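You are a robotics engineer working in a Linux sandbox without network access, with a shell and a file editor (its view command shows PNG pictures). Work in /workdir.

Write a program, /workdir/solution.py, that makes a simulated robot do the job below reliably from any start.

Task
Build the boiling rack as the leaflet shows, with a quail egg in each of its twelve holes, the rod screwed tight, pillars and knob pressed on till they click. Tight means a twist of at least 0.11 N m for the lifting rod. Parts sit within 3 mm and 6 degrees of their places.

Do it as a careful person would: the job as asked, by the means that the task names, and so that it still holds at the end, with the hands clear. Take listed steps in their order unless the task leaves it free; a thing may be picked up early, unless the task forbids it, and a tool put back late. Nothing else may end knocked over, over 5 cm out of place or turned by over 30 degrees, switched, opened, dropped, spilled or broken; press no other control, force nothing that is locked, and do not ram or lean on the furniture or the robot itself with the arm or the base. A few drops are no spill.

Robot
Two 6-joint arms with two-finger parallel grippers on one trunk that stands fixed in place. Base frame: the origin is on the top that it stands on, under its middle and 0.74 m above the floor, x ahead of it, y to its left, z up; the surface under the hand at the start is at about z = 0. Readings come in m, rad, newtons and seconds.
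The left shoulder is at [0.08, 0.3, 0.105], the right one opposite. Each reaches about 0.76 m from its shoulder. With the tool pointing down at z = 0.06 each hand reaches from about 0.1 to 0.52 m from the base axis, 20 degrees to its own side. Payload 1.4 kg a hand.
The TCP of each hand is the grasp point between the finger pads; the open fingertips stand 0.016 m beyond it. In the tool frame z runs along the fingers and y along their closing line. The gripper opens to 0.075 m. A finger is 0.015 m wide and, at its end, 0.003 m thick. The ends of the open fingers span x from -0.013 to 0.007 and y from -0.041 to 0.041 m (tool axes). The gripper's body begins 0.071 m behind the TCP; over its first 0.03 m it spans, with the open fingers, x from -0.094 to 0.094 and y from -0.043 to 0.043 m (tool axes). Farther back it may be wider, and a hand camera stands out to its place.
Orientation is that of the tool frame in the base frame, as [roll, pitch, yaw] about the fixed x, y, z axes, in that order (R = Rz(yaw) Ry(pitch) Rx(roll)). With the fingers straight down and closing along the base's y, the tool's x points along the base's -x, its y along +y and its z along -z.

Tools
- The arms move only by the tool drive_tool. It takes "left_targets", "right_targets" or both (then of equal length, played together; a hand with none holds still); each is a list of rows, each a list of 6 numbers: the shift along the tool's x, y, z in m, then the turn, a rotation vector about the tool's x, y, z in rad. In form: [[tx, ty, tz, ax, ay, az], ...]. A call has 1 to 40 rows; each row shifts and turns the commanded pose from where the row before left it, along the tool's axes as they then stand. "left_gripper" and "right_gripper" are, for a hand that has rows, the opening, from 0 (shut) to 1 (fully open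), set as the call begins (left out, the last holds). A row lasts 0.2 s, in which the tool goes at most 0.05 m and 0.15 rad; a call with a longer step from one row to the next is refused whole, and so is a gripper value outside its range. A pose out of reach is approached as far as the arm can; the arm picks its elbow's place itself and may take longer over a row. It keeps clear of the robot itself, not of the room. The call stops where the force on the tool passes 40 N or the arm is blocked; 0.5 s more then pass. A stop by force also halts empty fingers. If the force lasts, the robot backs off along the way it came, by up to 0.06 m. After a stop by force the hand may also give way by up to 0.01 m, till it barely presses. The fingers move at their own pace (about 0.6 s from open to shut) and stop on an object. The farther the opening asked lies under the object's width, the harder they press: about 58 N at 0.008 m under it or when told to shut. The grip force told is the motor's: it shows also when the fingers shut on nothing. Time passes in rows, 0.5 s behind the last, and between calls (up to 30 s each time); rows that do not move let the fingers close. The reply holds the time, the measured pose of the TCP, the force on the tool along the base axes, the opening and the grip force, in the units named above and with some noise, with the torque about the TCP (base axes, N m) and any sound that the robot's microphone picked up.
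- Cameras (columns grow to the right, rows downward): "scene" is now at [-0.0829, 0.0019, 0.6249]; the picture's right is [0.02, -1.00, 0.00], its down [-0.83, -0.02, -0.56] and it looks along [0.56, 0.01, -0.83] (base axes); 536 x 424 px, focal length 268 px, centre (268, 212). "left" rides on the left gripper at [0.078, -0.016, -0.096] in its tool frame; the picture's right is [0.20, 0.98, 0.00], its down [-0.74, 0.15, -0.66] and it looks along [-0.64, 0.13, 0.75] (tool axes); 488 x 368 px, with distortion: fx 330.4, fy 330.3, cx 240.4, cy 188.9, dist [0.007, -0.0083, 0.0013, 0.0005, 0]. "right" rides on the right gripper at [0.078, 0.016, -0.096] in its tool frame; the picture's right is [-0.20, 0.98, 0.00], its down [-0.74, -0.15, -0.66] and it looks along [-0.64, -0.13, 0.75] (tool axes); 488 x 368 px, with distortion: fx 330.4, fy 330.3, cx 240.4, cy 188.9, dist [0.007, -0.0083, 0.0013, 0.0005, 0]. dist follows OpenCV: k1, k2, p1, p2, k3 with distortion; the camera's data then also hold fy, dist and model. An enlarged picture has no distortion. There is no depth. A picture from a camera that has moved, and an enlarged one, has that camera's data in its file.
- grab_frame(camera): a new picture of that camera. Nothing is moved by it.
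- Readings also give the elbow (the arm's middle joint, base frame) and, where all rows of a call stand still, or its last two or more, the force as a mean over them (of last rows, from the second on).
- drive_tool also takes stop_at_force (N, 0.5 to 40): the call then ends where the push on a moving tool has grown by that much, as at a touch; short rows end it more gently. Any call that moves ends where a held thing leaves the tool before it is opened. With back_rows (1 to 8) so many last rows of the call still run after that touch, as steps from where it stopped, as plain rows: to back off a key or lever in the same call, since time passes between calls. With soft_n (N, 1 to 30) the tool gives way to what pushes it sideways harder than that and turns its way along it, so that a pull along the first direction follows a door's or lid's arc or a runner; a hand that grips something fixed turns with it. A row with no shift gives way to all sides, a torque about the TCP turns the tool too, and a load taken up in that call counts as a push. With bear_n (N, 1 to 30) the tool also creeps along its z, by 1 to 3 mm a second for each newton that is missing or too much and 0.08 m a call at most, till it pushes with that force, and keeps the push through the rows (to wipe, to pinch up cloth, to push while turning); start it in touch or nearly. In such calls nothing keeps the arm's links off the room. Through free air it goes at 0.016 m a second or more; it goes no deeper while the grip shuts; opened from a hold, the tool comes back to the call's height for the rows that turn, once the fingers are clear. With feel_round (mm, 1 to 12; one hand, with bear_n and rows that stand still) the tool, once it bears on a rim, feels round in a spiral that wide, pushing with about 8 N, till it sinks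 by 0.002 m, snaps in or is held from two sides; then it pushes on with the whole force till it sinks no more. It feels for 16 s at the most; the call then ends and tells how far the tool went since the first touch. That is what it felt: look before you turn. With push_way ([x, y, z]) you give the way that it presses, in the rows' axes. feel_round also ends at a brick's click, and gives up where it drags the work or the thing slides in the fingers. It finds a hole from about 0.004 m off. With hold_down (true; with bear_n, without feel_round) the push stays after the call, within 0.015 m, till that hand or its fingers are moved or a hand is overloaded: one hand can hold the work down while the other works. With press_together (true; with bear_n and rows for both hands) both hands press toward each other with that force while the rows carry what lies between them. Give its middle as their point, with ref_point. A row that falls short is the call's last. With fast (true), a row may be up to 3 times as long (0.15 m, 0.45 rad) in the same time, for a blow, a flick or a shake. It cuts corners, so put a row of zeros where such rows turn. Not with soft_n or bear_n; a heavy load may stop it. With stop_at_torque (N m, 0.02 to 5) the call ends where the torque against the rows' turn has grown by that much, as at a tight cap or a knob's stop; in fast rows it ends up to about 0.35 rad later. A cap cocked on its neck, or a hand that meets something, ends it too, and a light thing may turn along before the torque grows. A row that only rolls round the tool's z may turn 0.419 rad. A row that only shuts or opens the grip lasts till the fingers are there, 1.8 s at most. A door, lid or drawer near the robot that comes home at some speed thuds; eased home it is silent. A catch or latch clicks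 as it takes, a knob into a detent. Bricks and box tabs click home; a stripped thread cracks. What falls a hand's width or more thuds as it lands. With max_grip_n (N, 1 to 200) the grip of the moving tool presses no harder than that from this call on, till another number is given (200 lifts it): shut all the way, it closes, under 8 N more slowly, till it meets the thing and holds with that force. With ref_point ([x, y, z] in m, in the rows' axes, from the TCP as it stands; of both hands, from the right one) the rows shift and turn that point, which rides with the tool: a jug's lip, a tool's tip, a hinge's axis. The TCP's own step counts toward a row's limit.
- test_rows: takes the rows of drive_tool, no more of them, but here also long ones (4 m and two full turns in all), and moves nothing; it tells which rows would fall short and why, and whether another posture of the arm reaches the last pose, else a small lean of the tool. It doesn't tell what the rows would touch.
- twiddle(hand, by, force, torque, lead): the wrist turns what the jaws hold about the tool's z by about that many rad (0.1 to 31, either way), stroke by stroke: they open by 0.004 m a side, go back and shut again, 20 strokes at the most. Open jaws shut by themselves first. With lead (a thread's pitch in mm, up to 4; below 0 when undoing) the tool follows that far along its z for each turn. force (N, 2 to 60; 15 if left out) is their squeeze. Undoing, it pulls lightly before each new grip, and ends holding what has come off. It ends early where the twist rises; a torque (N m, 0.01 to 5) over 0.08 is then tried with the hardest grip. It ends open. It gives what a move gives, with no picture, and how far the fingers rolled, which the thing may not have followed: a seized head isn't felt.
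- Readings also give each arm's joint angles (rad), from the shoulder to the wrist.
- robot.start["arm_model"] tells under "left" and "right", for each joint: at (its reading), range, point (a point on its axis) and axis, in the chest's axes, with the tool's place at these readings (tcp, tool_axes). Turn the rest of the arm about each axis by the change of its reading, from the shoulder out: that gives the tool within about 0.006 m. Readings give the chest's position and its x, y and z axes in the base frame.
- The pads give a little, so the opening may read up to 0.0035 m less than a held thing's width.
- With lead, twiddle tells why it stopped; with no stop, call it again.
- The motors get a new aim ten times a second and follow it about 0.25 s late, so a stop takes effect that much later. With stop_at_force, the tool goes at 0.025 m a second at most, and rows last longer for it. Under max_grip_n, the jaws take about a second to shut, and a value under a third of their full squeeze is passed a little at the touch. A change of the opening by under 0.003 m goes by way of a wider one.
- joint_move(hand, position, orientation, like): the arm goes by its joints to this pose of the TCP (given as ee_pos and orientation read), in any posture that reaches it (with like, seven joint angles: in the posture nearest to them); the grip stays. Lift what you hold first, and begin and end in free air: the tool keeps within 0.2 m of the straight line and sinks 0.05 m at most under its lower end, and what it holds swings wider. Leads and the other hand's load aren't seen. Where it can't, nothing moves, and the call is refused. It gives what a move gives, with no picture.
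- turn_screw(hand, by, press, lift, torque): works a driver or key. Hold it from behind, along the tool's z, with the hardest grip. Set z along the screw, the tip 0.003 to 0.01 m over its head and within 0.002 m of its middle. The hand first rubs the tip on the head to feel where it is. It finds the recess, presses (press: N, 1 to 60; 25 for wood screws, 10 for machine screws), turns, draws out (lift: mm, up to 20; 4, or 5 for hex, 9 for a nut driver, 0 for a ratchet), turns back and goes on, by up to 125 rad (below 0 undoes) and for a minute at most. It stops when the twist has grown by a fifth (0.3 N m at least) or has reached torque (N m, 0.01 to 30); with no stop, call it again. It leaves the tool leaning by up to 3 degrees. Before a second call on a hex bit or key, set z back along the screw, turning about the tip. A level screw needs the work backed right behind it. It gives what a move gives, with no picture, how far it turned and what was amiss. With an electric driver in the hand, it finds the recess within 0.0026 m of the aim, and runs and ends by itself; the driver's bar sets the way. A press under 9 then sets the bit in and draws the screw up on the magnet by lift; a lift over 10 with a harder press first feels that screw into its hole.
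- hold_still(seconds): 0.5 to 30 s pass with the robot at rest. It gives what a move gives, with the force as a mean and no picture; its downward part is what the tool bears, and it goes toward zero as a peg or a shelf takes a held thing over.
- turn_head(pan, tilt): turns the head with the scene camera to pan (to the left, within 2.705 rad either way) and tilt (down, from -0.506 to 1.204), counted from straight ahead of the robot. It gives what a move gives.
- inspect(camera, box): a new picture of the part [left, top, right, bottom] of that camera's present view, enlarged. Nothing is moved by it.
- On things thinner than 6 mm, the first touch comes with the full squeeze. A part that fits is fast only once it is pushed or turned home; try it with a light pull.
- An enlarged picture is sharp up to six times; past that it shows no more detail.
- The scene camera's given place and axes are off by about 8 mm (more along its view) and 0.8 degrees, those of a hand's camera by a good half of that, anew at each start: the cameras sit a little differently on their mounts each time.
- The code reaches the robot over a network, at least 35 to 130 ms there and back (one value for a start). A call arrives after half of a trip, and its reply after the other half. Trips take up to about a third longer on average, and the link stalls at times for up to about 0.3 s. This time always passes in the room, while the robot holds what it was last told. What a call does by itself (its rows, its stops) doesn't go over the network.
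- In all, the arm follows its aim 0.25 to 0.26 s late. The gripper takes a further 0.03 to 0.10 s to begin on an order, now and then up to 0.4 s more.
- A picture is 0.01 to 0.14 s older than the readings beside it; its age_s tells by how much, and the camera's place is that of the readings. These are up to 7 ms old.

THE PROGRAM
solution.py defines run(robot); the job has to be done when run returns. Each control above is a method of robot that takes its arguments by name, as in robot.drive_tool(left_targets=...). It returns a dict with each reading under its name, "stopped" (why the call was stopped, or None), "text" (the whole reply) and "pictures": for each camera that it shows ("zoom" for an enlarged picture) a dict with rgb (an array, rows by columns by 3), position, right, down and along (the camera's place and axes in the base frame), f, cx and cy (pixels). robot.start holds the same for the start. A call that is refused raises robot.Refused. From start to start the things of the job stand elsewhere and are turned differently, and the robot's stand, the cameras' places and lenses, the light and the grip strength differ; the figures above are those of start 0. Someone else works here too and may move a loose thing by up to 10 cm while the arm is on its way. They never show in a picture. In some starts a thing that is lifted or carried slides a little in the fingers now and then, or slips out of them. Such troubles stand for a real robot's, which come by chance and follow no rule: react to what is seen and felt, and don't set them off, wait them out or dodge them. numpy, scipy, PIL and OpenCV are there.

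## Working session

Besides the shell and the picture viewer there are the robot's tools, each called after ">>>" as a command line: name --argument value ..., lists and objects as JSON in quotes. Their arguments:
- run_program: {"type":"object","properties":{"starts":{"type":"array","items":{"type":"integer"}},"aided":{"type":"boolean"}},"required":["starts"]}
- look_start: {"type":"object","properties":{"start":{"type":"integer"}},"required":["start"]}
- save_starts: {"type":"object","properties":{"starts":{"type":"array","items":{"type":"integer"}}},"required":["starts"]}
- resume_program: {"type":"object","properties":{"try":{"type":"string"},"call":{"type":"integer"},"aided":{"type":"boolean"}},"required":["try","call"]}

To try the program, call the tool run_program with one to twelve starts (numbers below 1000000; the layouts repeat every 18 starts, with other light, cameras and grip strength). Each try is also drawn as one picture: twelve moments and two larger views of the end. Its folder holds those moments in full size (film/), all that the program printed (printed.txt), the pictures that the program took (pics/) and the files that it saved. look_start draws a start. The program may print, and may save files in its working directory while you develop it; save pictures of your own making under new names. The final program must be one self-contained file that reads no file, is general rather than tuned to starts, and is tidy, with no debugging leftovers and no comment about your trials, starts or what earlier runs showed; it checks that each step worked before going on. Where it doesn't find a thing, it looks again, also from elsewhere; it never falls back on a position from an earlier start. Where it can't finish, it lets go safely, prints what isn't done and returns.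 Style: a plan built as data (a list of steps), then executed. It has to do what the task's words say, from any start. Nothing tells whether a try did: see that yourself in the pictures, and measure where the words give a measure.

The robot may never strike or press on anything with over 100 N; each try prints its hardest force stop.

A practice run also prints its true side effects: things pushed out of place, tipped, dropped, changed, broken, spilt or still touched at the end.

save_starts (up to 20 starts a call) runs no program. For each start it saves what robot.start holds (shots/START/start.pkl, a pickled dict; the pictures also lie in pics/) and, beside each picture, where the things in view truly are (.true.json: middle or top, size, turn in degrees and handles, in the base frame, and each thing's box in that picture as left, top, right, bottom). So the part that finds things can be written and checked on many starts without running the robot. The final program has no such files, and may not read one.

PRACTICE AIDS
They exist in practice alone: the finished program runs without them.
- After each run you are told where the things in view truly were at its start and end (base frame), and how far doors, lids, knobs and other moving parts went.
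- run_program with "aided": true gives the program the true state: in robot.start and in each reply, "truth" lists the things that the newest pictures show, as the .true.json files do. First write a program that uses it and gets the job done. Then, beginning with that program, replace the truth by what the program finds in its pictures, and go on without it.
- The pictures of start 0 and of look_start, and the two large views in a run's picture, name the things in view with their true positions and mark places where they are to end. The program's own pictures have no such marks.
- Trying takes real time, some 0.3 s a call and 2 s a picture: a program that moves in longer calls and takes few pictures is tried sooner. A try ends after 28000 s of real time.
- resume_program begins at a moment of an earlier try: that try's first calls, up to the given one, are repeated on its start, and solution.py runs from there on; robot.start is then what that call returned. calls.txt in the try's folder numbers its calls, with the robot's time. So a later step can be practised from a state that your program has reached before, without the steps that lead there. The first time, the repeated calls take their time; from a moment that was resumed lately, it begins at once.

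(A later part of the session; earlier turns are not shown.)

```bash
cd /workdir && cat src/30_*.py
```

```text
# ---------------------------------------------------------------- pictures

class View:
    """A picture, and the pose T of its camera in the room."""

    def __init__(self, camera, picture, T=None):
        self.camera, self.picture, self.rgb = camera, picture, picture["rgb"]
        self.size = np.array(self.rgb.shape[1::-1])
        self.focal = np.array([picture["f"], picture.get("fy", picture["f"])])
        self.centre = np.array([picture["cx"], picture["cy"]]) - 0.5
        self.distortion = picture.get("dist", [0] * 5)
        self.told = pose(picture["position"], rotvec(np.c_[picture["right"], picture["down"], picture["along"]]))
        self.T = self.told if T is None else T

    @property
    def eye(self):
        return self.T[:3, 3]

    def project(self, points):
        local = (np.asarray(points) - self.eye) @ self.T[:3, :3]
        x, y = np.moveaxis(np.clip(local[..., :2] / np.maximum(local[..., 2:], 1e-3), -1.5, 1.5), -1, 0)
        k1, k2, p1, p2, k3 = self.distortion
        r2 = x * x + y * y
        gain = 1 + r2 * (k1 + r2 * (k2 + r2 * k3))
        bent = [x * gain + 2 * p1 * x * y + p2 * (r2 + 2 * x * x), y * gain + p1 * (r2 + 2 * y * y) + 2 * p2 * x * y]
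        return np.stack(bent, -1) * self.focal + self.centre

    def on_level(self, pixels, z):
        """Where the rays of these pixels meet the level plane at height z."""
        flat = (np.asarray(pixels) - self.centre) / self.focal
        rays = np.concatenate([flat, np.ones_like(flat[..., :1])], -1) @ self.T[:3, :3].T
        return self.eye + rays * (z - self.eye[2]) / np.minimum(rays[..., 2:], -1e-3)

    def ground(self):
        """For each pixel, its place on the table."""
        return self.on_level(np.moveaxis(np.indices(self.size[::-1])[::-1], 0, -1), 0.0)

    def shows(self, pixels, border=3):
        return np.all((pixels > border) & (pixels < self.size - 1 - border), -1)

    def scale(self, point):
        """Pixels a metre at this point."""
        return self.focal[0] / max((point - self.eye) @ self.T[:3, 2], 1e-3)

    def reduced(self, factor):
        """This view with fewer pixels."""
        factor = min(factor, 1)
        scaled = {key: self.picture[key] * factor for key in ("f", "fy", "cx", "cy") if key in self.picture}
        rgb = cv2.resize(self.rgb, None, fx=factor, fy=factor, interpolation=cv2.INTER_AREA)
        return View(self.camera, {**self.picture, **scaled, "rgb": rgb}, self.T)

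    @cached_property
    def smooth(self):
        return cv2.GaussianBlur(self.rgb.astype(np.float32), (0, 0), 0.7)

    @cached_property
    def blueness(self):
        return (self.smooth[..., 2] + 2) / (self.smooth[..., 0] + 4)

    @cached_property
    def wood_blueness(self):
        wood = (self.blueness < 0.72) & (self.smooth[..., 0] > 50) & (self.smooth[..., 0] < 245)
        return float(np.median(self.blueness[wood])) if wood.sum() > 500 else 0.48

    @cached_property
    def wood(self):
        red, green = self.smooth[..., 0], self.smooth[..., 1]
        plain = (self.blueness < self.wood_blueness + 0.14) & (green > 0.5 * red) & (red > 35)
        return (plain | (red > 245) & (green > 170) & (self.blueness < 0.85)).astype(np.float32)

    @cached_property
    def greyness(self):
        """Near zero on wood in any light, high on metal."""
        return self.smooth[..., 2] - self.wood_blueness * self.smooth[..., 0]

    @cached_property
    def edge_maps(self):
        """For eight directions: how clearly each pixel lies on a sharp edge across that direction."""
        fine = np.log(self.smooth + 25)
        fine -= cv2.GaussianBlur(fine, (0, 0), 2.5)
        gx, gy = cv2.Sobel(fine, -1, 1, 0) / 8, cv2.Sobel(fine, -1, 0, 1) / 8
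        across = np.array([norm(gx * np.float32(np.cos(a)) + gy * np.float32(np.sin(a)), axis=-1)
                           for a in around(16)[:8]])
        lengthwise = np.roll(across, 4, 0)
        return (across - lengthwise) / (across + lengthwise + 0.02)


def grab(robot, camera, T=None):
    return View(camera, robot.grab_frame(camera=camera)["pictures"][camera], T)


def zoom(robot, view, corner, size):
    """A new, enlarged picture of a part of the view."""
    box = np.round(np.r_[corner, corner + size]).astype(int).tolist()
    return View(view.camera, robot.inspect(camera=view.camera, box=box)["pictures"]["zoom"], view.T)


def enlarge(robot, view, point, radius):
    """A new, enlarged picture of what lies within radius of point."""
    size = view.size * np.clip(2 * radius * view.scale(point) / view.size[1], 1 / 6, 0.95)
    return zoom(robot, view, np.clip(view.project(point) - size / 2, 0, view.size - size), size)


def sample(image, pixels):
    pixels = np.asarray(pixels, np.float32)
    grid = pixels.reshape(-1, pixels.shape[-2], 2)
    found = cv2.remap(image, grid[..., 0], grid[..., 1], cv2.INTER_CUBIC, borderMode=cv2.BORDER_REPLICATE)
    return found.reshape(pixels.shape[:-1] + image.shape[2:])


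class Outline:
    """The edges of a shape that a view shows, given things that may hide them."""

    def __init__(self, view, shape, T, covers=(), spacing=3):
        self.view, self.shape = view, shape
        points, ways = shape.edges(apply(inv(T), view.eye), max(spacing / view.scale(T[:3, 3]), 0.5 * MM))
        seen = view.shows(view.project(apply(T, points)))
        lines = sight_lines(apply(T, points), view.eye, 2 * MM, 110) if covers else None
        for cover in covers:
            seen[seen] &= ~cover(lines[seen]).any(1)
        self.points, self.ways = points[seen], ways[seen]

    def pixels(self, T):
        return self.view.project(apply(T, self.points))

    def normals(self, T):
        way = unit(self.view.project(apply(T, self.points + 1e-4 * self.ways)) - self.pixels(T))
        return np.c_[-way[:, 1], way[:, 0]]

    def directions(self, T):
        return np.round(heading(self.normals(T).T) / np.pi * 8).astype(int) % 8

    def score(self, T, shifts):
        """How well the picture's edges agree with the outline, for each of these shifts of the shape."""
        middle = apply(T, self.points.mean(0))
        offsets = self.view.project(middle + shifts) - self.view.project(middle)
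        at = np.clip(np.round(self.pixels(T) + offsets[:, None]).astype(int), 0, self.view.size - 1)
        return self.view.edge_maps[self.directions(T), at[..., 1], at[..., 0]].mean(1)

    def search(self, T, reach):
        """The picture's edge next to each point: its pixel, the normal and a weight."""
        pixels, normals = self.pixels(T), self.normals(T)
        steps = np.arange(-reach - 1, reach + 1.01, 0.5)
        line = pixels[:, None] + steps[:, None] * normals[:, None]
        if isinstance(self.shape, Plate):
            profile = sample(self.view.greyness, line)
            slope = (profile[:, 2:] - profile[:, :-2]) / 8
        else:
            aside = (normals[:, ::-1] * [1, -1])[:, None]
            profile = sum(sample(self.view.smooth, line + k * aside) for k in (-1, 0, 1)) / 3
            slope = norm(profile[:, 2:] - profile[:, :-2], axis=-1) / 8
        steps = steps[2:-2]
        before, here, after = slope[:, :-2], slope[:, 1:-1], slope[:, 2:]
        peaks = np.where((here >= before) & (here >= after) & (here > 0.25), here, 0)
        best = np.arange(len(pixels)), np.argmax(np.sqrt(peaks) * (1 - 0.6 * (steps / reach) ** 2), 1)
        bend = np.minimum(before[best] - 2 * here[best] + after[best], -1e-6)
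        offset = steps[best[1]] + 0.25 * np.clip((before[best] - after[best]) / bend, -1, 1)
        return pixels + normals * offset[:, None], normals, np.minimum(peaks[best], 1)


class Fit:
    """Lays a shape's edges on those of one or more views.

    slack gives how far the pose may lie from the expected one: three shifts and three turns, in the
    room's axes. T is the fitted pose, share the part of the edges that was found, count their number.
    """

    def __init__(self, views, shape, T, slack, covers=(), reach=2 * MM, expected=None):
        self.T, self.share, self.count = T, 0.0, 0
        self.outlines = [o for o in (Outline(v, shape, T, covers) for v in views) if len(o.points) > 8]
        if not self.outlines:
            return
        expected = T if expected is None else expected
        prior = np.r_[1 / np.maximum(slack, 1e-6) ** 2, 30]
        swell = 0.0
        for part in (1, 0.7, 0.45, 0.25, 0, 0):
            reaches = [max(2, round(part * reach * o.view.scale(self.T[:3, 3]))) for o in self.outlines]
            found = [o.search(self.T, r) for o, r in zip(self.outlines, reaches)]
            targets, normals, strength = (np.concatenate(each) for each in zip(*found))
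            width = np.repeat(reaches, [len(o.points) for o in self.outlines]) / 4
            for _ in range(4):
                error = np.sum((targets - self.pixels(self.T)) * normals, 1) - swell
                slopes = np.c_[self.slopes(normals), np.full(len(error), float(isinstance(shape, Plate)))]
                weight = strength / (1 + (error / width) ** 2) ** 2
                self.information = slopes.T @ (slopes * weight[:, None]) + np.diag(prior)
                pull = slopes.T @ (weight * error) - prior * np.r_[between(expected, self.T), swell]
                step = np.linalg.solve(self.information, pull)
                self.T, swell = moved(self.T, step[:3], step[3:6]), swell + step[6]
        self.matched = (strength > 0) & (abs(error) < 0.8)
        self.count, self.share = int(self.matched.sum()), float(self.matched.mean())

    def pixels(self, T):
        return np.vstack([outline.pixels(T) for outline in self.outlines])

    def agreement(self):
        return float(np.mean([outline.score(self.T, np.zeros((1, 3))) for outline in self.outlines] or [0]))

    def slopes(self, normals):
        here = self.pixels(self.T)
        return np.transpose([np.sum((self.pixels(moved(self.T, d[:3], d[3:])) - here) * normals, 1) / 1e-5
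                             for d in np.eye(6) * 1e-5])


def slack(across=0.0, up=0.0, tip=0.0, spin=0.0):
    return np.array([across, across, up, tip, tip, spin])


def grid(span, step, first=(1, 0, 0), second=(0, 1, 0)):
    ticks = np.arange(-round(span / step), round(span / step) + 1) * step
    return (ticks[None, :, None] * np.array(first) + ticks[:, None, None] * np.array(second))


def locate(view, shape, T, span, give, covers=()):
    """Fits a shape that lies within span of the pose T, from coarse to fine. give is the fit's slack."""
    coarse = view.reduced(2200 / view.scale(T[:3, 3]))
    outline, guess = Outline(coarse, shape, T, covers, 2), T
    if len(outline.points) > 8:
        ways = view.T[:3, :2].T if give[2] > 0.5 * MM else np.eye(3)[:2]
        shifts = grid(span, 0.5 * MM, *ways).reshape(-1, 3)
        middle = apply(T, UP * shape.height / 2)
        turned = [turned_about(middle, spin) @ T for spin in np.linspace(-1, 1, 1 + 2 * int(give[5] / 0.04)) * give[5]]
        turn, shift = divmod(np.argmax([outline.score(each, shifts) for each in turned]), len(shifts))
        T = turned[turn]
        guess = moved(T, shifts[shift])
    guess = Fit([coarse], shape, guess, give, covers, 1.3 * MM).T
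    return Fit([view], shape, guess, give, covers, 0.5 * MM, expected=moved(T, guess[:3, 3] - T[:3, 3]))


def plate_guesses(view, T, span, scales=(1.0,), count=1):
    """Poses within span of T, in its plane, at which the view shows a disc with six egg holes."""
    cell, half = 2 * MM, 50
    plan = sample(np.sqrt(np.maximum(view.greyness, 0) + 10), view.project(apply(T, grid(span + half * cell, cell))))

    def band(image):
        return cv2.GaussianBlur(image, (0, 0), 1) - cv2.GaussianBlur(image, (0, 0), 4)

    plan, found = band(plan), []
    for scale in scales:
        for angle in np.arange(-30, 30, 5) * DEG:
            cells = apply(pose(turn=-UP * angle), grid(half * cell, cell)) / scale
            metal = (norm(cells, axis=-1) < Plate.radius) & (norm(cells[:, :, None] - EGG_HOLES, axis=-1).min(-1) > 10.5 * MM)
            match = cv2.matchTemplate(plan, band(metal.astype(np.float32)), cv2.TM_CCORR_NORMED)
            for _ in range(count):
                _, value, _, at = cv2.minMaxLoc(match)
                cv2.circle(match, at, half, 0, -1)
                guess = T @ pose([*(np.array(at) - len(match) // 2) * cell, 0], UP * angle)
                guess[:3, 3] = view.eye + (guess[:3, 3] - view.eye) / scale
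                found.append((value, guess))
    return distinct(found, 0.1)[:count]


def distinct(scored, gap):
    """Of (score, pose) pairs, the poses from the best down that keep this gap from every better one."""
    kept = []
    for _, T in sorted(scored, key=lambda pair: -pair[0]):
        if all(norm(T[:3, 3] - other[:3, 3]) > gap for other in kept):
            kept.append(T)
    return kept


class Speckles:
    """The pattern on an egg's shell, which shows how the egg has turned since."""

    def __init__(self, view, T):
        self.pivot = UP * 0.54 * EGG.height
        flat = grid(0.8, 0.05).reshape(-1, 3)
        flat = flat[norm(flat, axis=1) < 0.8]
        sight = along([0, 0, 0], unit(apply(inv(T), view.eye) - self.pivot))
        self.points = EGG.surface(apply(sight, flat + np.outer(np.sqrt(1 - norm(flat, axis=1) ** 2), UP)))
        self.shades = unit(sample(self.pattern(view, T), view.project(apply(T, self.points))))

    @staticmethod
    def pattern(view, T):
        millimetre = view.scale(T[:3, 3]) * MM
        mask = np.zeros(view.rgb.shape[:2], np.float32)
        cv2.fillConvexPoly(mask, cv2.convexHull(Outline(view, EGG, T).pixels(T).astype(np.int32)), 1)
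        mask = cv2.erode(mask, np.ones((5, 5)))
        fine, coarse = (cv2.GaussianBlur(np.log(view.smooth[..., 1] + 10) * mask, (0, 0), width * millimetre)
                        / (cv2.GaussianBlur(mask, (0, 0), width * millimetre) + 1e-6) for width in (0.35, 1.2))
        return np.tanh((fine - coarse) / 0.04) * mask

    def match(self, view, T):
        """The pose T, turned till the pattern agrees best with the view, and how well it agrees."""
        pattern, pivot = self.pattern(view, T), apply(T, self.pivot)
        for span, step in [(20, 4), (3, 1), (0.6, 0.3)]:
            ticks = np.arange(-span, span + 0.01, step) * DEG
            turns = Rotation.from_rotvec(np.stack(np.meshgrid(ticks, ticks, ticks), -1).reshape(-1, 3))
            spokes = (apply(T, self.points) - pivot) @ turns.inv().as_matrix()
            agreement = unit(sample(pattern, view.project(pivot + spokes))) @ self.shades
            T = pose(pivot, turns[np.argmax(agreement)].as_rotvec()) @ pose(-pivot) @ T
        return T, agreement.max()
```

```bash
cd /workdir && cat src/40_*.py
```

```text
# ---------------------------------------------------------------- the arms

JOINTS = [0, 1, 3, 4, 5, 6]
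PARKED = np.array([-0.2, -0.45, 1.6, 1.4, 1.57, 0.0])
LOOKOUTS = [PARKED + [swing, 0, 0, -0.5, 0, 0] for swing in (0.6, 1.2)]
FRICTION = np.array([3, 8, 7, 4, 6, 4]) * 1e-3  # how far each joint stays short of its aim
SHIVER = np.array([ring(r, 2.1 * k, 1.2 * r * (-1) ** k) for k, r in enumerate(np.linspace(3 * MM, 0.6 * MM, 7))])
FULL_OPENING = 75 * MM
FINGERTIP = np.array([6.0, 0.0, 15.5]) * MM  # the corner that the hand's camera sees


def tool_pose(point, yaw, lean, pinch=(0, 0, 0)):
    """The tool with its camera facing along yaw, its fingers leaning that way, and pinch (tool frame) at point."""
    return pose(point, UP * yaw) @ pose(turn=[0, np.pi - lean, 0]) @ pose(-np.asarray(pinch, float))


class Arm:
    """One arm: its kinematics with the errors found by calibration, its camera and its moves."""

    def __init__(self, robot, name):
        self.robot, self.name, self.side = robot, name, 1 if name == "left" else -1
        model, chest = robot.start["arm_model"][name], np.array(robot.start["chest position"])
        self.home, self.limits = np.array(model["at"])[JOINTS], np.array(model["range"])[JOINTS]
        self.points, self.axes = np.array(model["point"])[JOINTS] + chest, unit(np.array(model["axis"])[JOINTS])
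        self.home_tool = pose(model["tcp"] + chest, rotvec(np.transpose(model["tool_axes"])))
        self.offsets, self.sag, self.shift, self.tip = np.zeros(6), np.zeros(6), np.zeros(3), np.zeros(3)
        self.reply, self.aim, self.opening = robot.start, self.home.copy(), FULL_OPENING
        self.mount = inv(self.told_pose()) @ self.lens().told
        self.load, self.sounds, self.darts, self.calibrated = None, [], 0, False

    def read(self, what):
        return np.array(self.reply[f"{self.name}_{what}"])

    @property
    def joints(self):
        return self.read("joint angles")[JOINTS]

    @property
    def width(self):
        return float(self.read("width"))

    def told_pose(self):
        return pose(self.read("ee_pos"), Rotation.from_euler("xyz", self.read("orientation")).as_rotvec())

    def chain(self, q):
        """The tool's pose and the Jacobian of an arm without errors."""
        R, t, axes, points = np.eye(3), np.zeros(3), np.empty((6, 3)), np.empty((6, 3))
        for i, (axis, point) in enumerate(zip(self.axes, self.points)):
            axes[i], points[i] = R @ axis, R @ point + t
            R = R @ rot(axis * (q[i] - self.home[i]))
            t = points[i] - R @ point
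        T = np.eye(4)
        T[:3, :3], T[:3, 3] = R, t
        T = T @ self.home_tool
        return T, np.vstack([np.cross(axes, T[:3, 3] - points).T, axes.T])

    def bend(self, q):
        """How far the hand's weight bends each joint."""
        T, J = self.chain(q)
        return -self.sag * (J[2] + np.cross(J[3:].T, T[:3, :3] @ [-0.04, 0, -0.11])[:, 2])

    def pose_at(self, q):
        q = q + self.offsets
        T = self.chain(q + self.bend(q))[0]
        return moved(T, self.shift + T[:3, :3] @ self.tip)

    @property
    def T(self):
        return self.pose_at(self.joints)

    def jacobian(self, point):
        """How the joints shift and turn this point of the tool frame."""
        T, J = self.chain(self.joints + self.offsets)
        J[:3] += np.cross(J[3:].T, T[:3, :3] @ point).T
        return J

    def solve(self, goal, margin=0.05):
        """The joint readings that put the tool at goal, or None if it is out of reach."""
        goal = moved(goal, -self.shift - goal[:3, :3] @ self.tip)
        swing = heading(apply(goal, [-0.044, 0, -0.165]) - self.points[0])
        roll = heading(rot(-UP * (swing + np.pi / 2)) @ goal[:3, 1])
        q = np.array([swing * self.axes[0, 2], 0.4, 1.5, 1.0, np.pi / 2, roll * np.sign(self.axes[5, 2])])
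        for _ in range(16):
            T, J = self.chain(q)
            error = between(T, goal)
            if norm(error) < 2e-5:
                q = q - self.offsets - self.bend(q)
                return q if self.leeway(q) > margin else None
            step = J.T @ np.linalg.solve(J @ J.T + 1e-6 * np.eye(6), error)
            q = q + step * min(1, 0.6 / abs(step).max())
        return None

    def leeway(self, q):
        """The angle left before a joint meets its end."""
        both = np.array([q, q + self.offsets])
        return min((both - self.limits[:, 0]).min(), (self.limits[:, 1] - both).min())

    def solve_leaning(self, goal):
        """Like solve, but the tool may lean outward as far as it takes."""
        axis = unit(np.cross(goal[:3, 3] - self.points[0], UP))
        options = (self.solve(moved(goal, turn=axis * lean * DEG), 0.02) for lean in range(0, 50, 4))
        return next((q for q in options if q is not None), None)

    def reach(self, point):
        return norm((point - self.points[0])[:2])

    def cover(self, T=None):
        """A test for points that lie in the hand."""
        into_tool, width = inv(self.T if T is None else T), self.width

        def inside(points):
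            local = apply(into_tool, points)
            near = (norm(local, axis=-1) < 0.25) & (local[..., 0] < 0.01) & (local[..., 2] < 0.02)
            near[near] = hand_distance(local[near], width, self.side) < 1 * MM
            return near
        return inside

    def drive(self, path, stride=0.045, opening=None, **options):
        """Moves through these joint aims, with at least one row for each. Tells whether it got through."""
        rows, aim = [], self.aim
        for q in path:
            count = 1
            while True:
                poses = [self.chain(step)[0] for step in np.linspace(aim, q, count + 1)]
                steps = np.array([between(np.eye(4), inv(a) @ b) for a, b in zip(poses, poses[1:])])
                excess = max(norm(steps[:, :3], axis=1).max() / stride, norm(steps[:, 3:], axis=1).max() / 0.145)
                if excess <= 1:
                    break
                count = max(count + 1, int(count * excess))
            rows, aim = rows + steps.tolist(), np.array(q, float)
        if opening is not None:
            self.opening = float(np.clip(opening, 0, FULL_OPENING))
            options[f"{self.name}_gripper"] = self.opening / FULL_OPENING
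        for first in range(0, len(rows), 40):
            self.note(self.robot.drive_tool(**{f"{self.name}_targets": rows[first:first + 40]}, **options))
            if self.reply["stopped"] or "out of reach" in self.reply["text"]:
                self.aim = self.joints
                return False
        self.aim = aim
        return True

    def note(self, reply):
        self.reply = reply
        self.sounds += [str(reply["heard"])] if reply.get("heard") else []

    def heard(self, *words):
        return any(word in sound for sound in self.sounds for word in words)

    def relax(self):
        """Ends all pushing."""
        self.drive([self.joints])

    def rest(self, rows=1, **options):
        self.drive([self.aim] * rows, **options)

    def line(self, goal, start=None):
        """Joint aims along the straight line to goal."""
        start = self.pose_at(self.aim) if start is None else start
        change = between(start, goal)
        count = int(max(norm(change[:3]) / 0.015, norm(change[3:]) / 0.14)) + 1
        path = [self.solve(moved(start, *np.split(change * part, 2)), 0.005) for part in np.arange(1, count + 1) / count]
        if any(q is None for q in path):
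            raise Trouble(f"the {self.name} hand can't reach along its way")
        return path

    @property
    def slop(self):
        """How far the aim must lie under the tool before it sinks."""
        return abs(self.chain(self.joints)[1][2]) @ FRICTION

    @property
    def lag(self):
        """How far the aim lies under the tool."""
        return (self.T - self.pose_at(self.aim))[2, 3]

    def glide(self, goal, stride=0.012, **options):
        """Goes straight to goal, aiming as much beyond it as the joints will trail."""
        path = self.line(goal, self.T)
        return self.drive(path + FRICTION * np.tanh((path[-1] - self.joints) / (2 * FRICTION)), stride, **options)

    def step(self, shift, detours=(), **options):
        """Shifts the aim, by way of these offsets from its new place."""
        goal = moved(self.pose_at(self.aim), shift)
        return self.drive([self.line(moved(goal, d), goal)[-1] for d in [*detours, np.zeros(3)]], 0.012, **options)

    def nudge(self, shift):
        """A fine shift. To break the joints' friction, the aim darts past its place or circles in on it."""
        self.darts = 0 if norm(shift[:2]) > 1.6 * MM or self.darts > 2 else self.darts + 1
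        if self.darts:
            self.step(0.7 * shift, [2 * MM * unit(shift)])
        else:
            goal = moved(self.T, shift)
            self.drive([self.line(moved(goal, d), goal)[-1] for d in [*SHIVER, np.zeros(3)]])
            self.aim += 0.6 * (self.joints - self.aim)  # the robot's own aim drifts; here it shows

    def lens(self, T=None):
        """A view that tells how the hand's camera projects from the pose T."""
        return View(self.name, self.robot.start["pictures"][self.name], T)

    def look(self, point=None, radius=0.0):
        """A picture from the hand's camera; with a point, an enlarged one of its surroundings."""
        if point is None:
            return grab(self.robot, self.name, self.T @ self.mount)
        return enlarge(self.robot, self.lens(self.T @ self.mount), point, radius)

    def calibrate(self, sightings, pictures):
        """Fits the arm's errors to (joint readings, true camera pose) pairs. Returns the misfit of each."""
        self.mount = moved(self.mount, FINGERTIP - [0, 0.75 * MM * self.side, 0] - self.fingertips(pictures))
        mount = self.mount
        spread = np.r_[[0.05] * 6, [1e-4, 0.03, 0.05, 0.08, 0.08, 1e-4], [0.015] * 3, [0.01] * 3, [0.002] * 3]
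        usual = np.r_[np.zeros(9), 0.1, 0.1, np.zeros(10)]
        play = np.array([2.2, 0.9, 0.9, 1.0, 1.6, 1.3]) * 1e-3
        whiten = []
        for q, _ in sightings:
            J = self.chain(q)[1] * play
            whiten.append(inv(np.linalg.cholesky(J @ J.T + np.diag(np.repeat([0.4 * MM, 0.08 * DEG], 3) ** 2))))

        def misfit(scaled):
            self.offsets, self.sag, self.shift, turn, self.tip = np.split(usual + scaled * spread, [6, 12, 15, 18])
            self.mount = pose(FINGERTIP, turn) @ pose(-FINGERTIP) @ mount
            return np.array([W @ between(self.pose_at(q), camera @ inv(self.mount))
                             for W, (q, camera) in zip(whiten, sightings)])

        best = least_squares(lambda x: np.r_[misfit(x).ravel(), x], np.zeros(21), loss="soft_l1", f_scale=2.5).x
        return norm(misfit(best), axis=1)

    def fingertips(self, views):
        """Where the open fingers' tips show in the tool frame. The median of the views blurs all else away."""
        view = self.lens(self.mount)
        image = np.percentile([v.smooth[..., 0] for v in views], 60, axis=0).astype(np.float32)
        spread = np.outer([-1, 1], [0, FULL_OPENING / 2 + 1 * MM, 0])
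        tips = []
        for expected in view.project(FINGERTIP + spread):
            pixels = expected + grid(55, 0.25, (1, 0), (0, 1))
            patch = sample(image, pixels)
            dark = patch < (np.percentile(patch, 1) + np.percentile(patch, 55)) / 2
            _, labels = cv2.connectedComponents(dark.astype(np.uint8))
            finger = pixels[labels == np.bincount(labels[-1][dark[-1]]).argmax()]
            outward = unit(np.diff(view.project(FINGERTIP + spread), axis=0)[0])[::-1] * [1, -1]
            extent = finger @ outward
            end = finger[extent > extent.max() - 2.5].mean(0)
            tips.append(end + outward * (extent.max() - end @ outward))
        return least_squares(lambda tip: (view.project(tip + spread) - tips).ravel(), FINGERTIP).x
```

```bash
cd /workdir && cat src/50_*.py
```

```text
# ---------------------------------------------------------------- the things on the table

class Thing:
    """A part at the pose T. Once it has a carrier (a plate or an arm), it moves with that."""

    def __init__(self, shape, T):
        self.shape, self.carrier, self.local, self.speckles, self.taken_from = shape, None, T, None, T

    @property
    def T(self):
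        return self.carrier.T @ self.local if self.carrier else self.local

    @T.setter
    def T(self, T):
        self.local = inv(self.carrier.T) @ T if self.carrier else T

    def attach(self, carrier):
        T, self.carrier = self.T, carrier
        self.T = T

    @property
    def fallen(self):
        return bool(tilt(self.T) > 1)

    @property
    def in_cup(self):
        return self.shape is EGG and not self.carrier and not self.fallen

    @property
    def middle(self):
        return apply(self.T, UP * self.shape.height / 2)

    def cloud(self):
        return apply(self.T, self.shape.cloud)

    def cover(self, margin=0.5 * MM):
        into_thing, middle = inv(self.T), self.middle
        extent = norm(self.cloud() - middle, axis=1).max() + margin

        def inside(points):
            near = abs(points[..., 0] - middle[0]) < extent
            near[near] = self.shape.contains(apply(into_thing, points[near]), margin)
            return near
        return inside


def find_plates(robot, wide):
    """The base and the upper tier as the head camera sees them, by their shapes."""
    found = {}
    for guess in plate_guesses(wide, pose([0.35, 0, 0.01]), 0.55, count=4):
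        view = enlarge(robot, wide, guess[:3, 3], 0.09)
        guess = plate_guesses(view, guess, 0.02, (0.96, 1, 1.04))[0]
        fit = Fit([view], BASE, guess, slack(0.03, 0.03, 0.05, 0.1), reach=4 * MM)
        fit = Fit([view], BASE, fit.T, slack(0.03, 0.03, 0.05, 0.1))
        if fit.share < 0.6:
            continue
        dbg("plate", fit.share, Fit([view], HUB, fit.T, slack(0.3 * MM)).agreement())
        turns = [fit.T, fit.T @ pose(turn=UP * 60 * DEG)]
        if Fit([view], HUB, fit.T, slack(0.3 * MM)).agreement() > 0.33:
            fits = [Fit([view], TIER, T, slack(0.03, 0.03, 0.05, 0.1)) for T in turns]
            found.setdefault(TIER, max(fits, key=lambda f: f.count).T)
        else:
            pegs = [sum(Outline(view, PEG, T @ pose(place)).score(T @ pose(place), np.zeros((1, 3)))[0]
                        for place in PEG_PLACES) for T in turns]
            found.setdefault(BASE, turns[np.argmax(pegs)])
        if len(found) == 2:
            break
    return found


def spot(view, shape, lie, least):
    """(score, pose) wherever the view shows the outline of the shape, in the pose lie but for a level shift."""
    middle = apply(lie, UP * shape.height / 2)
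    pad, (width, height) = view.size[1] // 2, view.size
    maps = np.pad(view.edge_maps, ((0, 0), (pad, pad), (pad, pad)))
    score = np.zeros((height, width), np.float32)
    for rows in np.array_split(np.arange(height), height // 60):
        for columns in np.array_split(np.arange(width), width // 60):
            centre = np.array([columns.mean(), rows.mean()])
            T = moved(lie, view.on_level(centre, middle[2]) - middle)
            if norm(T[:3, 3] - view.eye) > 1.2:
                continue
            outline = Outline(view, shape, T, spacing=2)
            offsets = np.round(outline.pixels(T) - centre).astype(int).clip(-pad, pad) + pad + [columns[0], rows[0]]
            total = sum(maps[d, y:y + len(rows), x:x + len(columns)] for d, (x, y) in zip(outline.directions(T), offsets))
            score[rows[0]:rows[-1] + 1, columns[0]:columns[-1] + 1] = total / max(len(offsets), 20)
    peaks = np.argwhere((score > least) & (score == cv2.dilate(score, np.ones((11, 11)))))
    return [(score[y, x], moved(lie, view.on_level([x, y], middle[2]) - middle)) for y, x in peaks]


def looks_like(view, shape, T):
    """Whether the colours on and around a thing at T suit this shape."""
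    body = view.project(apply(T, ring(0.6 * shape.radius, around(16), 0.75 * shape.height)))
    red, green, blue = np.percentile(sample(view.smooth, body), 65, axis=0)
    if shape is EGG:
        return 0.75 * red < green and blue < (view.wood_blueness + 0.38) * red and red > 70
    on_wood = sample(view.wood, view.project(ring(shape.radius + 9 * MM, around(24)) + T[:3, 3])).mean() > 0.3
    if shape is KNOB:
        return on_wood and green < 0.5 * red
    return on_wood and green > 0.55 * red and red > 45 and (tilt(T) < 1 or stands_out(view, shape, T))


def stands_out(view, shape, T):
    """Whether a thing at T fills a patch that has wood all round it. Upright metal doesn't: it mirrors the wood."""
    outside = np.ones(view.wood.shape, np.uint8)
    cv2.fillConvexPoly(outside, cv2.convexHull(view.project(apply(T, shape.cloud)).round().astype(np.int32)), 0)
    distance = cv2.distanceTransform(outside, cv2.DIST_L2, 3) / view.scale(T[:3, 3])
    patch, border = view.wood[distance == 0], view.wood[(distance > 0) & (distance < 8 * MM)]
    return patch.size > 0 and border.mean() - patch.mean() > (0.62 if shape is PILLAR else 0.35)


def tipped(shape, bearing, angle):
    """The pose of a part on the table that is tipped by this angle toward this bearing."""
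    T = pose(turn=UP * bearing) @ pose(turn=[0, angle, 0])
    return moved(T, -UP * apply(T, shape.cloud)[:, 2].min())


def lying(shape, bearing):
    return tipped(shape, bearing, {KNOB: 70.4, ROD: 85.2}.get(shape, 90) * DEG)


class Room:
    """What is known of the table: the parts, and the places where something else may stand."""
    BEARINGS = np.arange(-100, 101) * DEG
    WANTED = {EGG: 12, KNOB: 1, ROD: 1, PILLAR: 3}

    def __init__(self, robot):
        self.robot = robot
        self.arms = [Arm(robot, "left"), Arm(robot, "right")]
        self.things, self.base, self.tier = [], None, None
        self.wide, self.wood, self.horizon, self.clutter = None, 0, None, None

    def look(self, point, radius):
        return enlarge(self.robot, self.wide, point, radius)

    def all_of(self, shape):
        return [thing for thing in self.things if thing.shape is shape]

    def loose(self, shape):
        return [thing for thing in self.all_of(shape) if not thing.carrier]

    def mounted(self):
        return [thing for thing in self.things if thing.carrier and thing.carrier is self.base]

    def vacant(self, seat):
        return all(norm((thing.local - seat)[:3, 3]) > 0.012 for thing in self.mounted())

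    @property
    def top_plate(self):
        return self.tier if self.tier in self.mounted() else self.base

    def nearer_arm(self, point):
        return min(self.arms, key=lambda arm: arm.reach(point))

    def missing(self):
        return [shape for shape, count in self.WANTED.items() if len(self.all_of(shape)) < count]

    def near(self, point, radius, but=()):
        return [t for t in self.things if t not in but and norm((t.middle - point)[:2]) < radius + t.shape.radius]

    def covers(self, point, but=()):
        """Tests for all that may hide something at this point."""
        cups = [Thing(CUP, egg.T) for egg in self.near(point, 0.06) if egg.in_cup]
        return [thing.cover() for thing in self.near(point, 0.13, but) + cups] + [arm.cover() for arm in self.arms]

    def level(self):
        """Finds both plates, and sets the head camera's pose right by the level base. Tells whether it could."""
        wide = grab(self.robot, "scene")
        plates = find_plates(self.robot, wide)
        if len(plates) < 2:
            return False
        correction = levelled(plates[BASE], BASE_TOP) @ inv(plates[BASE])
        self.wide, wide.T = wide, correction @ wide.T
        self.base = Thing(BASE, correction @ plates[BASE])
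        self.tier = Thing(TIER, levelled(correction @ plates[TIER], Plate.thickness))
        self.things = [self.base, self.tier]
        return True

    def fit_plate(self, view, plate):
        covers = self.covers(plate.middle, but=[plate])
        guess = Fit([view], plate.shape, plate.T, slack(0.01, 0.3 * MM, 0.003, 0.05), covers, 5 * MM).T
        return Fit([view], plate.shape, guess, slack(0.01, 2 * MM, 0.01, 0.05), covers, 1.5 * MM)

    def see_plate(self, plate):
        """The exact pose of a plate, by the head camera."""
        fit = self.fit_plate(self.look(plate.middle, 0.085), plate)
        dbg("head sees", plate.shape.name, fit.share, fit.count, between(plate.T, fit.T) * [1e3, 1e3, 1e3, 57.3, 57.3, 57.3])
        if fit.share < 0.4 or fit.count < 60:
            raise Trouble(f"the head camera doesn't find the {plate.shape.name}")
        return fit.T

    def refind(self, plate):
        """Finds a plate that may have been shifted and turned, with all that is fitted to it."""
        body, found = plate.carrier or plate, []
        before, offset = body.T, inv(plate.T) @ body.T
        for guess in [plate.T] + plate_guesses(self.look(plate.middle, 0.2), plate.T, 0.12, count=2):
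            view = self.look(guess[:3, 3], 0.09)
            for turn in wrapped(around(6)):
                body.T = guess @ pose(turn=UP * turn) @ offset
                fit = self.fit_plate(view, plate)
                body.T = fit.T @ offset
                marks = [Thing(boss, plate.T @ pose(place)) for place, boss in plate.shape.bosses]
                marks += [thing for thing in self.things if thing.carrier is body and thing is not plate]
                signs = sum(Fit([view], mark.shape, mark.T, slack(0.3 * MM), reach=MM).agreement() for mark in marks)
                found += [(fit.count / 100 + signs - 0.03 * abs(turn), body.T)] * (fit.share > 0.55)
        body.T = levelled(distinct(found, 1)[0], before[2, 3]) if found else before
        dbg("REFOUND", plate.shape.name, between(before, body.T) * [1e3, 1e3, 1e3, 57.3, 57.3, 57.3])
        if not found:
            raise Trouble(f"the head camera doesn't find the {plate.shape.name}")

    def refresh(self):
        """Finds the rack and the loose parts anew, for any of them may have been moved."""
        self.things = [thing for thing in self.things if thing.carrier or isinstance(thing.shape, Plate)]
        for plate in [self.top_plate] + self.loose(TIER):
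            self.refind(plate)
        self.survey()

    def survey(self):
        self.map_table()
        self.search(self.wide)
        self.map_clutter()

    def map_table(self):
        """Notes how far the bare table is seen to reach, and where unknown things stand on it."""
        self.wide = wide = grab(self.robot, "scene", self.wide.T)
        _, labels, stats, _ = cv2.connectedComponentsWithStats(
            cv2.morphologyEx(wide.wood, cv2.MORPH_OPEN, np.ones((5, 5))).astype(np.uint8))
        self.wood = np.maximum(self.wood, labels == 1 + np.argmax(stats[1:, cv2.CC_STAT_AREA])).astype(np.float32)
        spans = np.arange(0.1, 1.2, 0.004)
        rays = wide.eye * [1, 1, 0] + ring(spans, self.BEARINGS[:, None])
        self.horizon = median_filter(((sample(self.wood, wide.project(rays)) > 0.5) * spans).max(1), 5)

    def beyond(self, points):
        """How far points lie past the end of the bare table, where a leaflet or a wall begins."""
        offset = np.moveaxis(points - self.wide.eye, -1, 0)
        return np.hypot(*offset[:2]) - np.interp(heading(offset), self.BEARINGS, self.horizon)

    def map_clutter(self):
        ground = self.wide.ground()
        unknown = (self.wood < 0.5) & (self.beyond(ground) < -0.01)
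        for thing in self.things:
            shadow = self.wide.on_level(self.wide.project(thing.middle), 0.0)
            unknown &= norm(ground - shadow, axis=-1) > max(thing.shape.radius + 0.02, 1.5 * thing.middle[2] + 0.04)
        self.clutter = cv2.GaussianBlur(unknown.astype(np.float32), (0, 0), 5)

    def risk(self, points):
        """A measure for how far these points stray among things that were not measured."""
        low = np.clip((0.17 - points[:, 2]) / 0.04, 0, 1)
        past = np.maximum(self.beyond(points) + 0.015 - 0.1 * points[:, 2], 0)
        return past.max() / 0.01 + 2 * (low * sample(self.clutter, self.wide.project(points))).max()

    def tiles(self, view):
        """Enlarged pictures that together show what the view has of the table within the arms' reach."""
        ground = view.ground()
        size = view.size * min(view.focal[0] / view.eye[2] / 1500, 0.6)
        reach = np.min([norm(ground - arm.points[0], axis=-1) for arm in self.arms], 0)
        todo = (view.wood > 0.5) & (self.beyond(ground) < 0) & (reach < 0.66) & (ground[..., 0] > 0.03)
        corners = np.vstack([np.argwhere(todo)[:, ::-1], view.size // 2])
        low, high = np.clip([corners.min(0) - [0, 0.2 * size[1]], corners.max(0) - size], 0, view.size - size)
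        xs, ys = (np.linspace(a, b, int(abs(b - a) / (0.8 * s)) + 2).astype(int) for a, b, s in zip(low, high, size))
        return [zoom(self.robot, view, np.array([x, y]), size) for x in xs for y in ys
                if todo[y:y + int(size[1]), x:x + int(size[0])].mean() > 0.04]

    def search(self, view):
        """Looks the view over for the parts that aren't known yet: standing ones first, then fallen ones."""
        tiles = self.tiles(view) if self.missing() else []
        for shape in self.missing():
            self.confirm(view, tiles, shape, [pose(UP * {EGG: EGG_IN_CUP, ROD: BOARD_TOP}.get(shape, 0))])
        if ROD in self.missing():
            self.confirm(view, tiles, ROD, [pose(UP * BOARD_TOP, turn) for angle in (5, 10)
                                            for turn in ring(angle * DEG, around(angle + 2))])
        tiles = [tile.reduced(0.7) for tile in tiles]
        for shape in self.missing():
            bearings = around({PILLAR: 36, ROD: 72}.get(shape, 18))
            self.confirm(view, tiles, shape, [lying(shape, bearing) for bearing in bearings])

    def confirm(self, wide, tiles, shape, lies):
        """Takes a closer look at each place where the shape seems to lie so, and notes those where it does."""
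        least = {EGG: 0.3, KNOB: 0.25}.get(shape, 0.2 if tilt(lies[0]) < 1 else 0.16)
        seen = [(score, T) for view in tiles for lie in lies for score, T in spot(view, shape, lie, least)
                if self.beyond(T[:3, 3]) < 0.012 and looks_like(view, shape, T)]
        fresh = [T for T in distinct(seen, 0.015) if self.unclaimed(Thing(shape, T))]
        wanted, found = self.WANTED[shape] - len(self.all_of(shape)), []
        for T in fresh[:wanted + 8 + len(lies) // 2]:
            thing = Thing(shape, T)
            view = enlarge(self.robot, wide, thing.middle, 0.7 * shape.height)
            covers = self.covers(thing.middle) + [Thing(CUP, T).cover()] * thing.in_cup
            fit = locate(view, shape, T, 5 * MM, slack(5 * MM, 0, 0.05 * (shape is ROD), 0.17 * thing.fallen), covers)
            dbg("candidate", shape.name, tilt(fit.T) / DEG, heading(fit.T[:, 2]) / DEG, fit.T[:3, 3] * 1000, "score", max(s for s, U in seen if U is T), "share", fit.share, fit.count, "agree", fit.agreement())
            merit = fit.share + fit.agreement()
            if merit > (0.85 if shape is EGG or thing.fallen else 0.98) and fit.count > (20 if shape is EGG else 45):
                found.append((merit, fit.T))
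            if len(distinct([pair for pair in found if pair[0] > 1.15], 0.02)) >= wanted:
                break
        for T in distinct(found, 0.01):
            if shape in self.missing() and self.unclaimed(Thing(shape, T)):
                self.things.append(Thing(shape, T))

    def unclaimed(self, thing):
        """Whether neither a known thing nor one of the robot's posts is at this one's place."""
        posts = np.array([np.zeros(3)] + [arm.points[0] for arm in self.arms])
        return norm((posts - thing.middle)[:, :2], axis=1).min() > 0.07 and not any(
            isinstance(other.shape, Plate) or other.cover(0.5 * thing.shape.radius)(thing.middle[None])[0]
            for other in self.near(thing.middle, 0.9 * thing.shape.radius))

    def bare_spots(self):
        """Places on the table with nothing near them."""
        spots = grid(0.5, 0.025).reshape(-1, 3) + [0.65, 0, 0]
        around_each = self.wide.project(spots[:, None] + np.vstack([ring(r, around(12)) for r in (0.015, 0.03, 0.045)]))
        bare = (sample(self.wide.wood, around_each).min(1) > 0.5) & self.wide.shows(around_each).all(1)
        return spots[bare & (cKDTree(self.obstacles()[:, :2]).query(spots[:, :2])[0] > 0.055)]

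    def obstacles(self, but=()):
        """Points on all that is known to stand on the table."""
        clouds = [thing.cloud() for thing in self.things if thing not in but]
        return np.vstack(clouds + [apply(egg.T, CUP.cloud) for egg in self.things if egg.in_cup])
```

```bash
cd /workdir && cat src/60_*.py src/80_*.py
```

```text
# ---------------------------------------------------------------- getting about

HAND_CORNERS = np.array([[x, side * y, z] for side in (-1, 1) for x, y, z in [
    (6, 25, 16), (-38, 35, -20), (-97, 45, -55), (-90, 45, -95), (8, 45, -65), (-80, 25, -170), (45, 25, -105),
    (100, 35, -92), (110, 30, -115)]]) * MM


def clearance(arm, T, width, cloud):
    """How near the hand at T comes to the cloud's points, to the table or to the robot's own posts."""
    corners = apply(T, HAND_CORNERS[HAND_CORNERS[:, 2] < 0])
    posts = arm.points[0] * [[1, 1, 0], [1, -1, 0], [0.3, 0, 0]] + np.outer([0.14, 0.14, 1], UP)
    offsets = np.maximum(corners[:, None] - posts, [-np.inf, -np.inf, 0])
    gap = min(corners[:, 2].min(), norm(offsets, axis=-1).min() - 0.055)
    near = cloud[norm(cloud - T[:3, 3], axis=1) < 0.24]
    return hand_distance(apply(inv(T), near), width, arm.side).min(initial=gap)


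def travel(room, arm, q, opening=None):
    """Takes the arm to these joint readings by the shortest way that clears everything."""
    cloud = room.obstacles(but=[arm.load])
    tree = cKDTree(cloud)
    carried = apply(arm.load.local, arm.load.shape.cloud) if arm.load else np.zeros((1, 3))
    width = max(arm.width, opening or 0)

    def trouble_at(joints):
        T = arm.pose_at(joints)
        gap = min(clearance(arm, T, width, cloud), tree.query(apply(T, carried))[0].min())
        return gap, room.risk(apply(T, np.vstack([HAND_CORNERS, carried[::15]]))), T[:3, 3]

    def via(joints, height, reach):
        T = arm.pose_at(joints)
        inward = (arm.points[0] - T[:3, 3]) * [1, 1, 0] * max(1 - reach / arm.reach(T[:3, 3]), 0)
        return arm.solve_leaning(moved(T, inward + UP * max(height - T[2, 3], 0)))

    ends, options = [trouble_at(arm.aim), trouble_at(q)], []
    for height, reach in [(0, 1)] + [(h, r) for h in (0.1, 0.14, 0.18, 0.22, 0.27) for r in (1, 0.4, 0.32)]:
        path = [via(arm.aim, height, 1), via(arm.aim, height, reach), via(q, height, reach), via(q, height, 1)]
        path = [arm.aim] + [p for p in path if p is not None] + [q]
        path = [a for a, b in zip(path, path[1:]) if abs(a - b).max() > 0.01] + [q]
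        cost = 0.0
        for a, b in zip(path, path[1:]):
            for joints in np.linspace(a, b, int(abs(a - b).max() / 0.06) + 2)[1:]:
                gap, risk, at = trouble_at(joints)
                wanted = min(0.025, *(end_gap + 0.15 * norm((at - end_at)[:2]) for end_gap, _, end_at in ends))
                cost = max(cost, (wanted - gap) / 0.003, risk - max(end[1] for end in ends))
        options.append((cost, path))
        if cost < 0.7:
            break
    cost, path = min(options, key=lambda option: option[0])
    dbg("travel", arm.name, "option", len(options), "cost", cost) if cost > 0.7 else None
    if not arm.drive(path[1:] or path, opening=opening):
        raise Trouble(f"the {arm.name} arm was stopped on its way")


def park(room, arm):
    if abs(arm.aim - PARKED).max() > 0.05:
        travel(room, arm, PARKED)


def sight_plate(room, arm, plate, view, rough=False):
    """Sets the pose of the hand camera's view right by the plate's holes. Tells whether it could."""
    covers = room.covers(plate.middle, but=[plate])
    guess = plate.T
    if rough:
        guess = plate_guesses(view, guess, 0.07, (0.9, 0.95, 1, 1.05, 1.1))[0]
        guess = Fit([view], plate.shape, guess, slack(0.03, 0.03, 0.12, 0.12), covers, 6 * MM).T
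    guess = Fit([view], plate.shape, guess, slack(0.01, 0.01, 0.03, 0.03), covers, 5 * MM).T
    fit = Fit([view], plate.shape, guess, slack(0.01, 0.01, 0.03, 0.03), covers, 1.5 * MM)
    dbg("sight", plate.shape.name, "share", fit.share, fit.count, between(plate.T, fit.T) * [1e3, 1e3, 1e3, 57.3, 57.3, 57.3]) if rough or fit.share < 0.8 else None
    if fit.share < 0.5 or fit.count < 60:
        return False
    view.T = plate.T @ inv(fit.T) @ view.T
    return True


def viewpoints(room, arm, count):
    """Postures, as unlike each other as may be, in which the hand's camera sees a plate from a safe height."""
    cloud, chance, found = room.obstacles(), np.random.default_rng(0), []
    for plate in [room.base, room.base, room.tier] * 250:
        yaw = heading(plate.middle - arm.points[0]) + chance.uniform(-1.6, 1.6)
        T = tool_pose([0, 0, 0], yaw, chance.uniform(-0.1, 0.6)) @ pose(turn=[chance.uniform(-0.3, 0.3), 0, 0])
        ahead = np.array([chance.uniform(-0.2, 0.2), chance.uniform(-0.25, -0.15), 1]) * chance.uniform(0.2, 0.3)
        T = moved(T, plate.middle - apply(T @ arm.mount, ahead))
        if T[2, 3] > 0.085 and room.risk(apply(T, HAND_CORNERS)) < 0.3 and clearance(arm, T, FULL_OPENING, cloud) > 0.05:
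            q = arm.solve(T, 0.1)
            found += [] if q is None else [(q, plate)]
    chosen = found[:1]
    while len(chosen) < min(count, len(found)):
        chosen.append(max(found, key=lambda f: min(norm((f[0] - c[0]) * [2, 2, 1.5, 1, 2, 0.6]) for c in chosen)))
    dbg("viewpoints", arm.name, len(found))
    return sorted(chosen, key=lambda c: c[0][5])


def calibrate(room, arm):
    """Finds the arm's errors from where its camera truly is, by the plates, in several postures."""
    sightings, views = [], []
    for q, plate in viewpoints(room, arm, 10):
        travel(room, arm, q, FULL_OPENING)
        arm.rest()
        views.append(arm.look())
        if sight_plate(room, arm, plate, views[-1], rough=True):
            sightings.append((arm.joints, views[-1].T))
    park(room, arm)
    while len(sightings) >= 6:
        misfit = arm.calibrate(sightings, views)
        dbg("calibrated", arm.name, "misfit", misfit, "off", arm.offsets / DEG, "sag", arm.sag, "shift", arm.shift / MM, "mount", arm.mount[:3, 3] / MM)
        arm.calibrated = misfit.max() < 8
        if arm.calibrated:
            return
        del sightings[np.argmax(misfit)]
    raise Trouble(f"the {arm.name} hand's camera doesn't find the plates")


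def look_elsewhere(room):
    """While parts are missing: swings an arm over the table, which bares what it hid and lends its camera."""
    for arm in room.arms[::-1]:
        for posture in LOOKOUTS:
            if room.missing():
                travel(room, arm, posture)
                arm.rest()
                room.survey()
            if room.missing() and arm.calibrated:
                room.search(arm.look())
        park(room, arm)


# ---------------------------------------------------------------- the plan

def prepare(room):
    """Clears the head camera's view, surveys the table and calibrates the arms."""
    for posture in (PARKED, LOOKOUTS[0]):
        for arm in room.arms:
            arm.drive([arm.aim + [0, -0.15, -0.05, 0, 0, 0], posture])
        if room.level():
            break
    else:
        raise Trouble("the rack's two plates aren't both in sight")
    room.survey()
    look_elsewhere(room)
    for arm in room.arms:
        if not arm.calibrated:
            calibrate(room, arm)


def choose(room, shape, seat):
    """The next carry toward a seat. The parts of the nearer arm are kept for the seats that are far off."""
    things, goal = room.loose(shape), room.base.T @ seat
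    later = [apply(room.base.T, place) for place in EGG_PLACES if room.vacant(pose(place))] if shape is EGG else []
    places = [goal[:3, 3]] + [place for place in later if norm(place - goal[:3, 3]) > 0.01]
    if not things:
        raise Trouble(f"no {shape.name} is in sight")
    stretch = np.array([[min(arm.reach(thing.middle) ** 6 + (arm.reach(place) + place[2]) ** 6 for arm in room.arms)
                         for thing in things] for place in places])
    stretch[linear_sum_assignment(stretch)] = 0
    best = Carry(np.inf)
    for index in np.argsort(stretch[0]):
        best = min(best, plan_route(room, things[index], goal), key=lambda option: option.cost)
        if best.cost < 3.5:
            break
    if best.cost > 25:
        raise Trouble(f"no hand can take the {shape.name} to its place")
    return best


def fetch(room, shape, seat):
    """Takes a part of this shape in hand, so that it can be set in this seat. Returns the arm."""
    for _ in range(5):
        way = choose(room, shape, seat)
        pick(room, way.arm, way.thing, way.yaw, way.lean)
        if norm(way.goal - room.base.T @ seat) < 1e-6:
            return way.arm
        set_down(room, way.arm, way.goal)
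    raise Trouble(f"no grip suits the {shape.name}")


def mount(room, shape, holder, places, fit):
    """Fits a part of this shape at each of the holder's places that is still vacant, the farthest first."""
    while True:
        frame = inv(room.base.T) @ room.all_of(holder)[0].T
        seats = [frame @ pose(place) for place in places if room.vacant(frame @ pose(place))]
        if not seats:
            return
        seat = max(seats, key=lambda seat: min(arm.reach(apply(room.base.T, seat[:3, 3])) for arm in room.arms))
        arm = next((arm for arm in room.arms if arm.load), None) or fetch(room, shape, seat)
        if shape is TIER:
            room.base.T = levelled(room.see_plate(room.base), BASE_TOP)
        carry(room, arm, room.base.T @ seat, GRIPS[shape].rise)
        fit(room, arm, seat)
        dbg("MOUNTED", shape.name, dbg_save(room))


def stand_clear(room):
    """Takes the hands out of the way. A hand keeps a part that it still holds."""
    for arm in room.arms:
        arm.rest()
        arm.aim = arm.joints if arm.lag < 0 else arm.aim
        if arm.load and not holds(arm):
            release(arm)
        if abs(arm.aim - PARKED).max() > 0.05:
            draw_back(arm, 0.035)
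            park(room, arm)


def take_stock(room):
    """After a trouble: finds the rack and all loose parts anew."""
    stand_clear(room)
    room.refresh()
    look_elsewhere(room)


PLAN = [
    ("look the table over", prepare, ()),
    ("press the three pillars onto the base", mount, (PILLAR, BASE, PEG_PLACES, press_on)),
    ("stand six eggs in the base", mount, (EGG, BASE, EGG_SEATS, lay_egg)),
    ("lay the upper tier on the pillars", mount, (TIER, BASE, [TIER_SEAT], lay_tier)),
    ("set the rod through the hub", mount, (ROD, BASE, [np.zeros(3)], set_rod)),
    ("screw the rod tight", screw_tight, ()),
    ("stand six eggs in the upper tier", mount, (EGG, TIER, EGG_SEATS, lay_egg)),
    ("press the knob onto the rod", mount, (KNOB, ROD, [KNOB_SEAT], press_on)),
]


def carry_out(room, words, action, arguments):
    """Does one step of the plan, and tries again as long as there is hope. Tells whether it got done."""
    troubles = []
    while troubles.count(len(room.mounted())) < 5:
        try:
            if troubles and action is not prepare:
                take_stock(room)
            action(room, *arguments)
            return True
        except (Trouble, room.robot.Refused) as trouble:
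            print(f"Trouble in the step '{words}': {trouble}")
            troubles.append(len(room.mounted()))
    return False


def run(robot):
    room, todo = Room(robot), list(PLAN)
    while todo and carry_out(room, *todo[0]):
        print(f"Done: {todo.pop(0)[0]}")
        dbg("saved", dbg_save(room))
    try:
        for arm in room.arms:
            if holds(arm):
                set_down(room, arm, arm.load.taken_from)
        stand_clear(room)
    except (Trouble, robot.Refused) as trouble:
        print(f"The hands aren't clear: {trouble}")
    for words, _, _ in todo:
        print(f"Not done: {words}")
```

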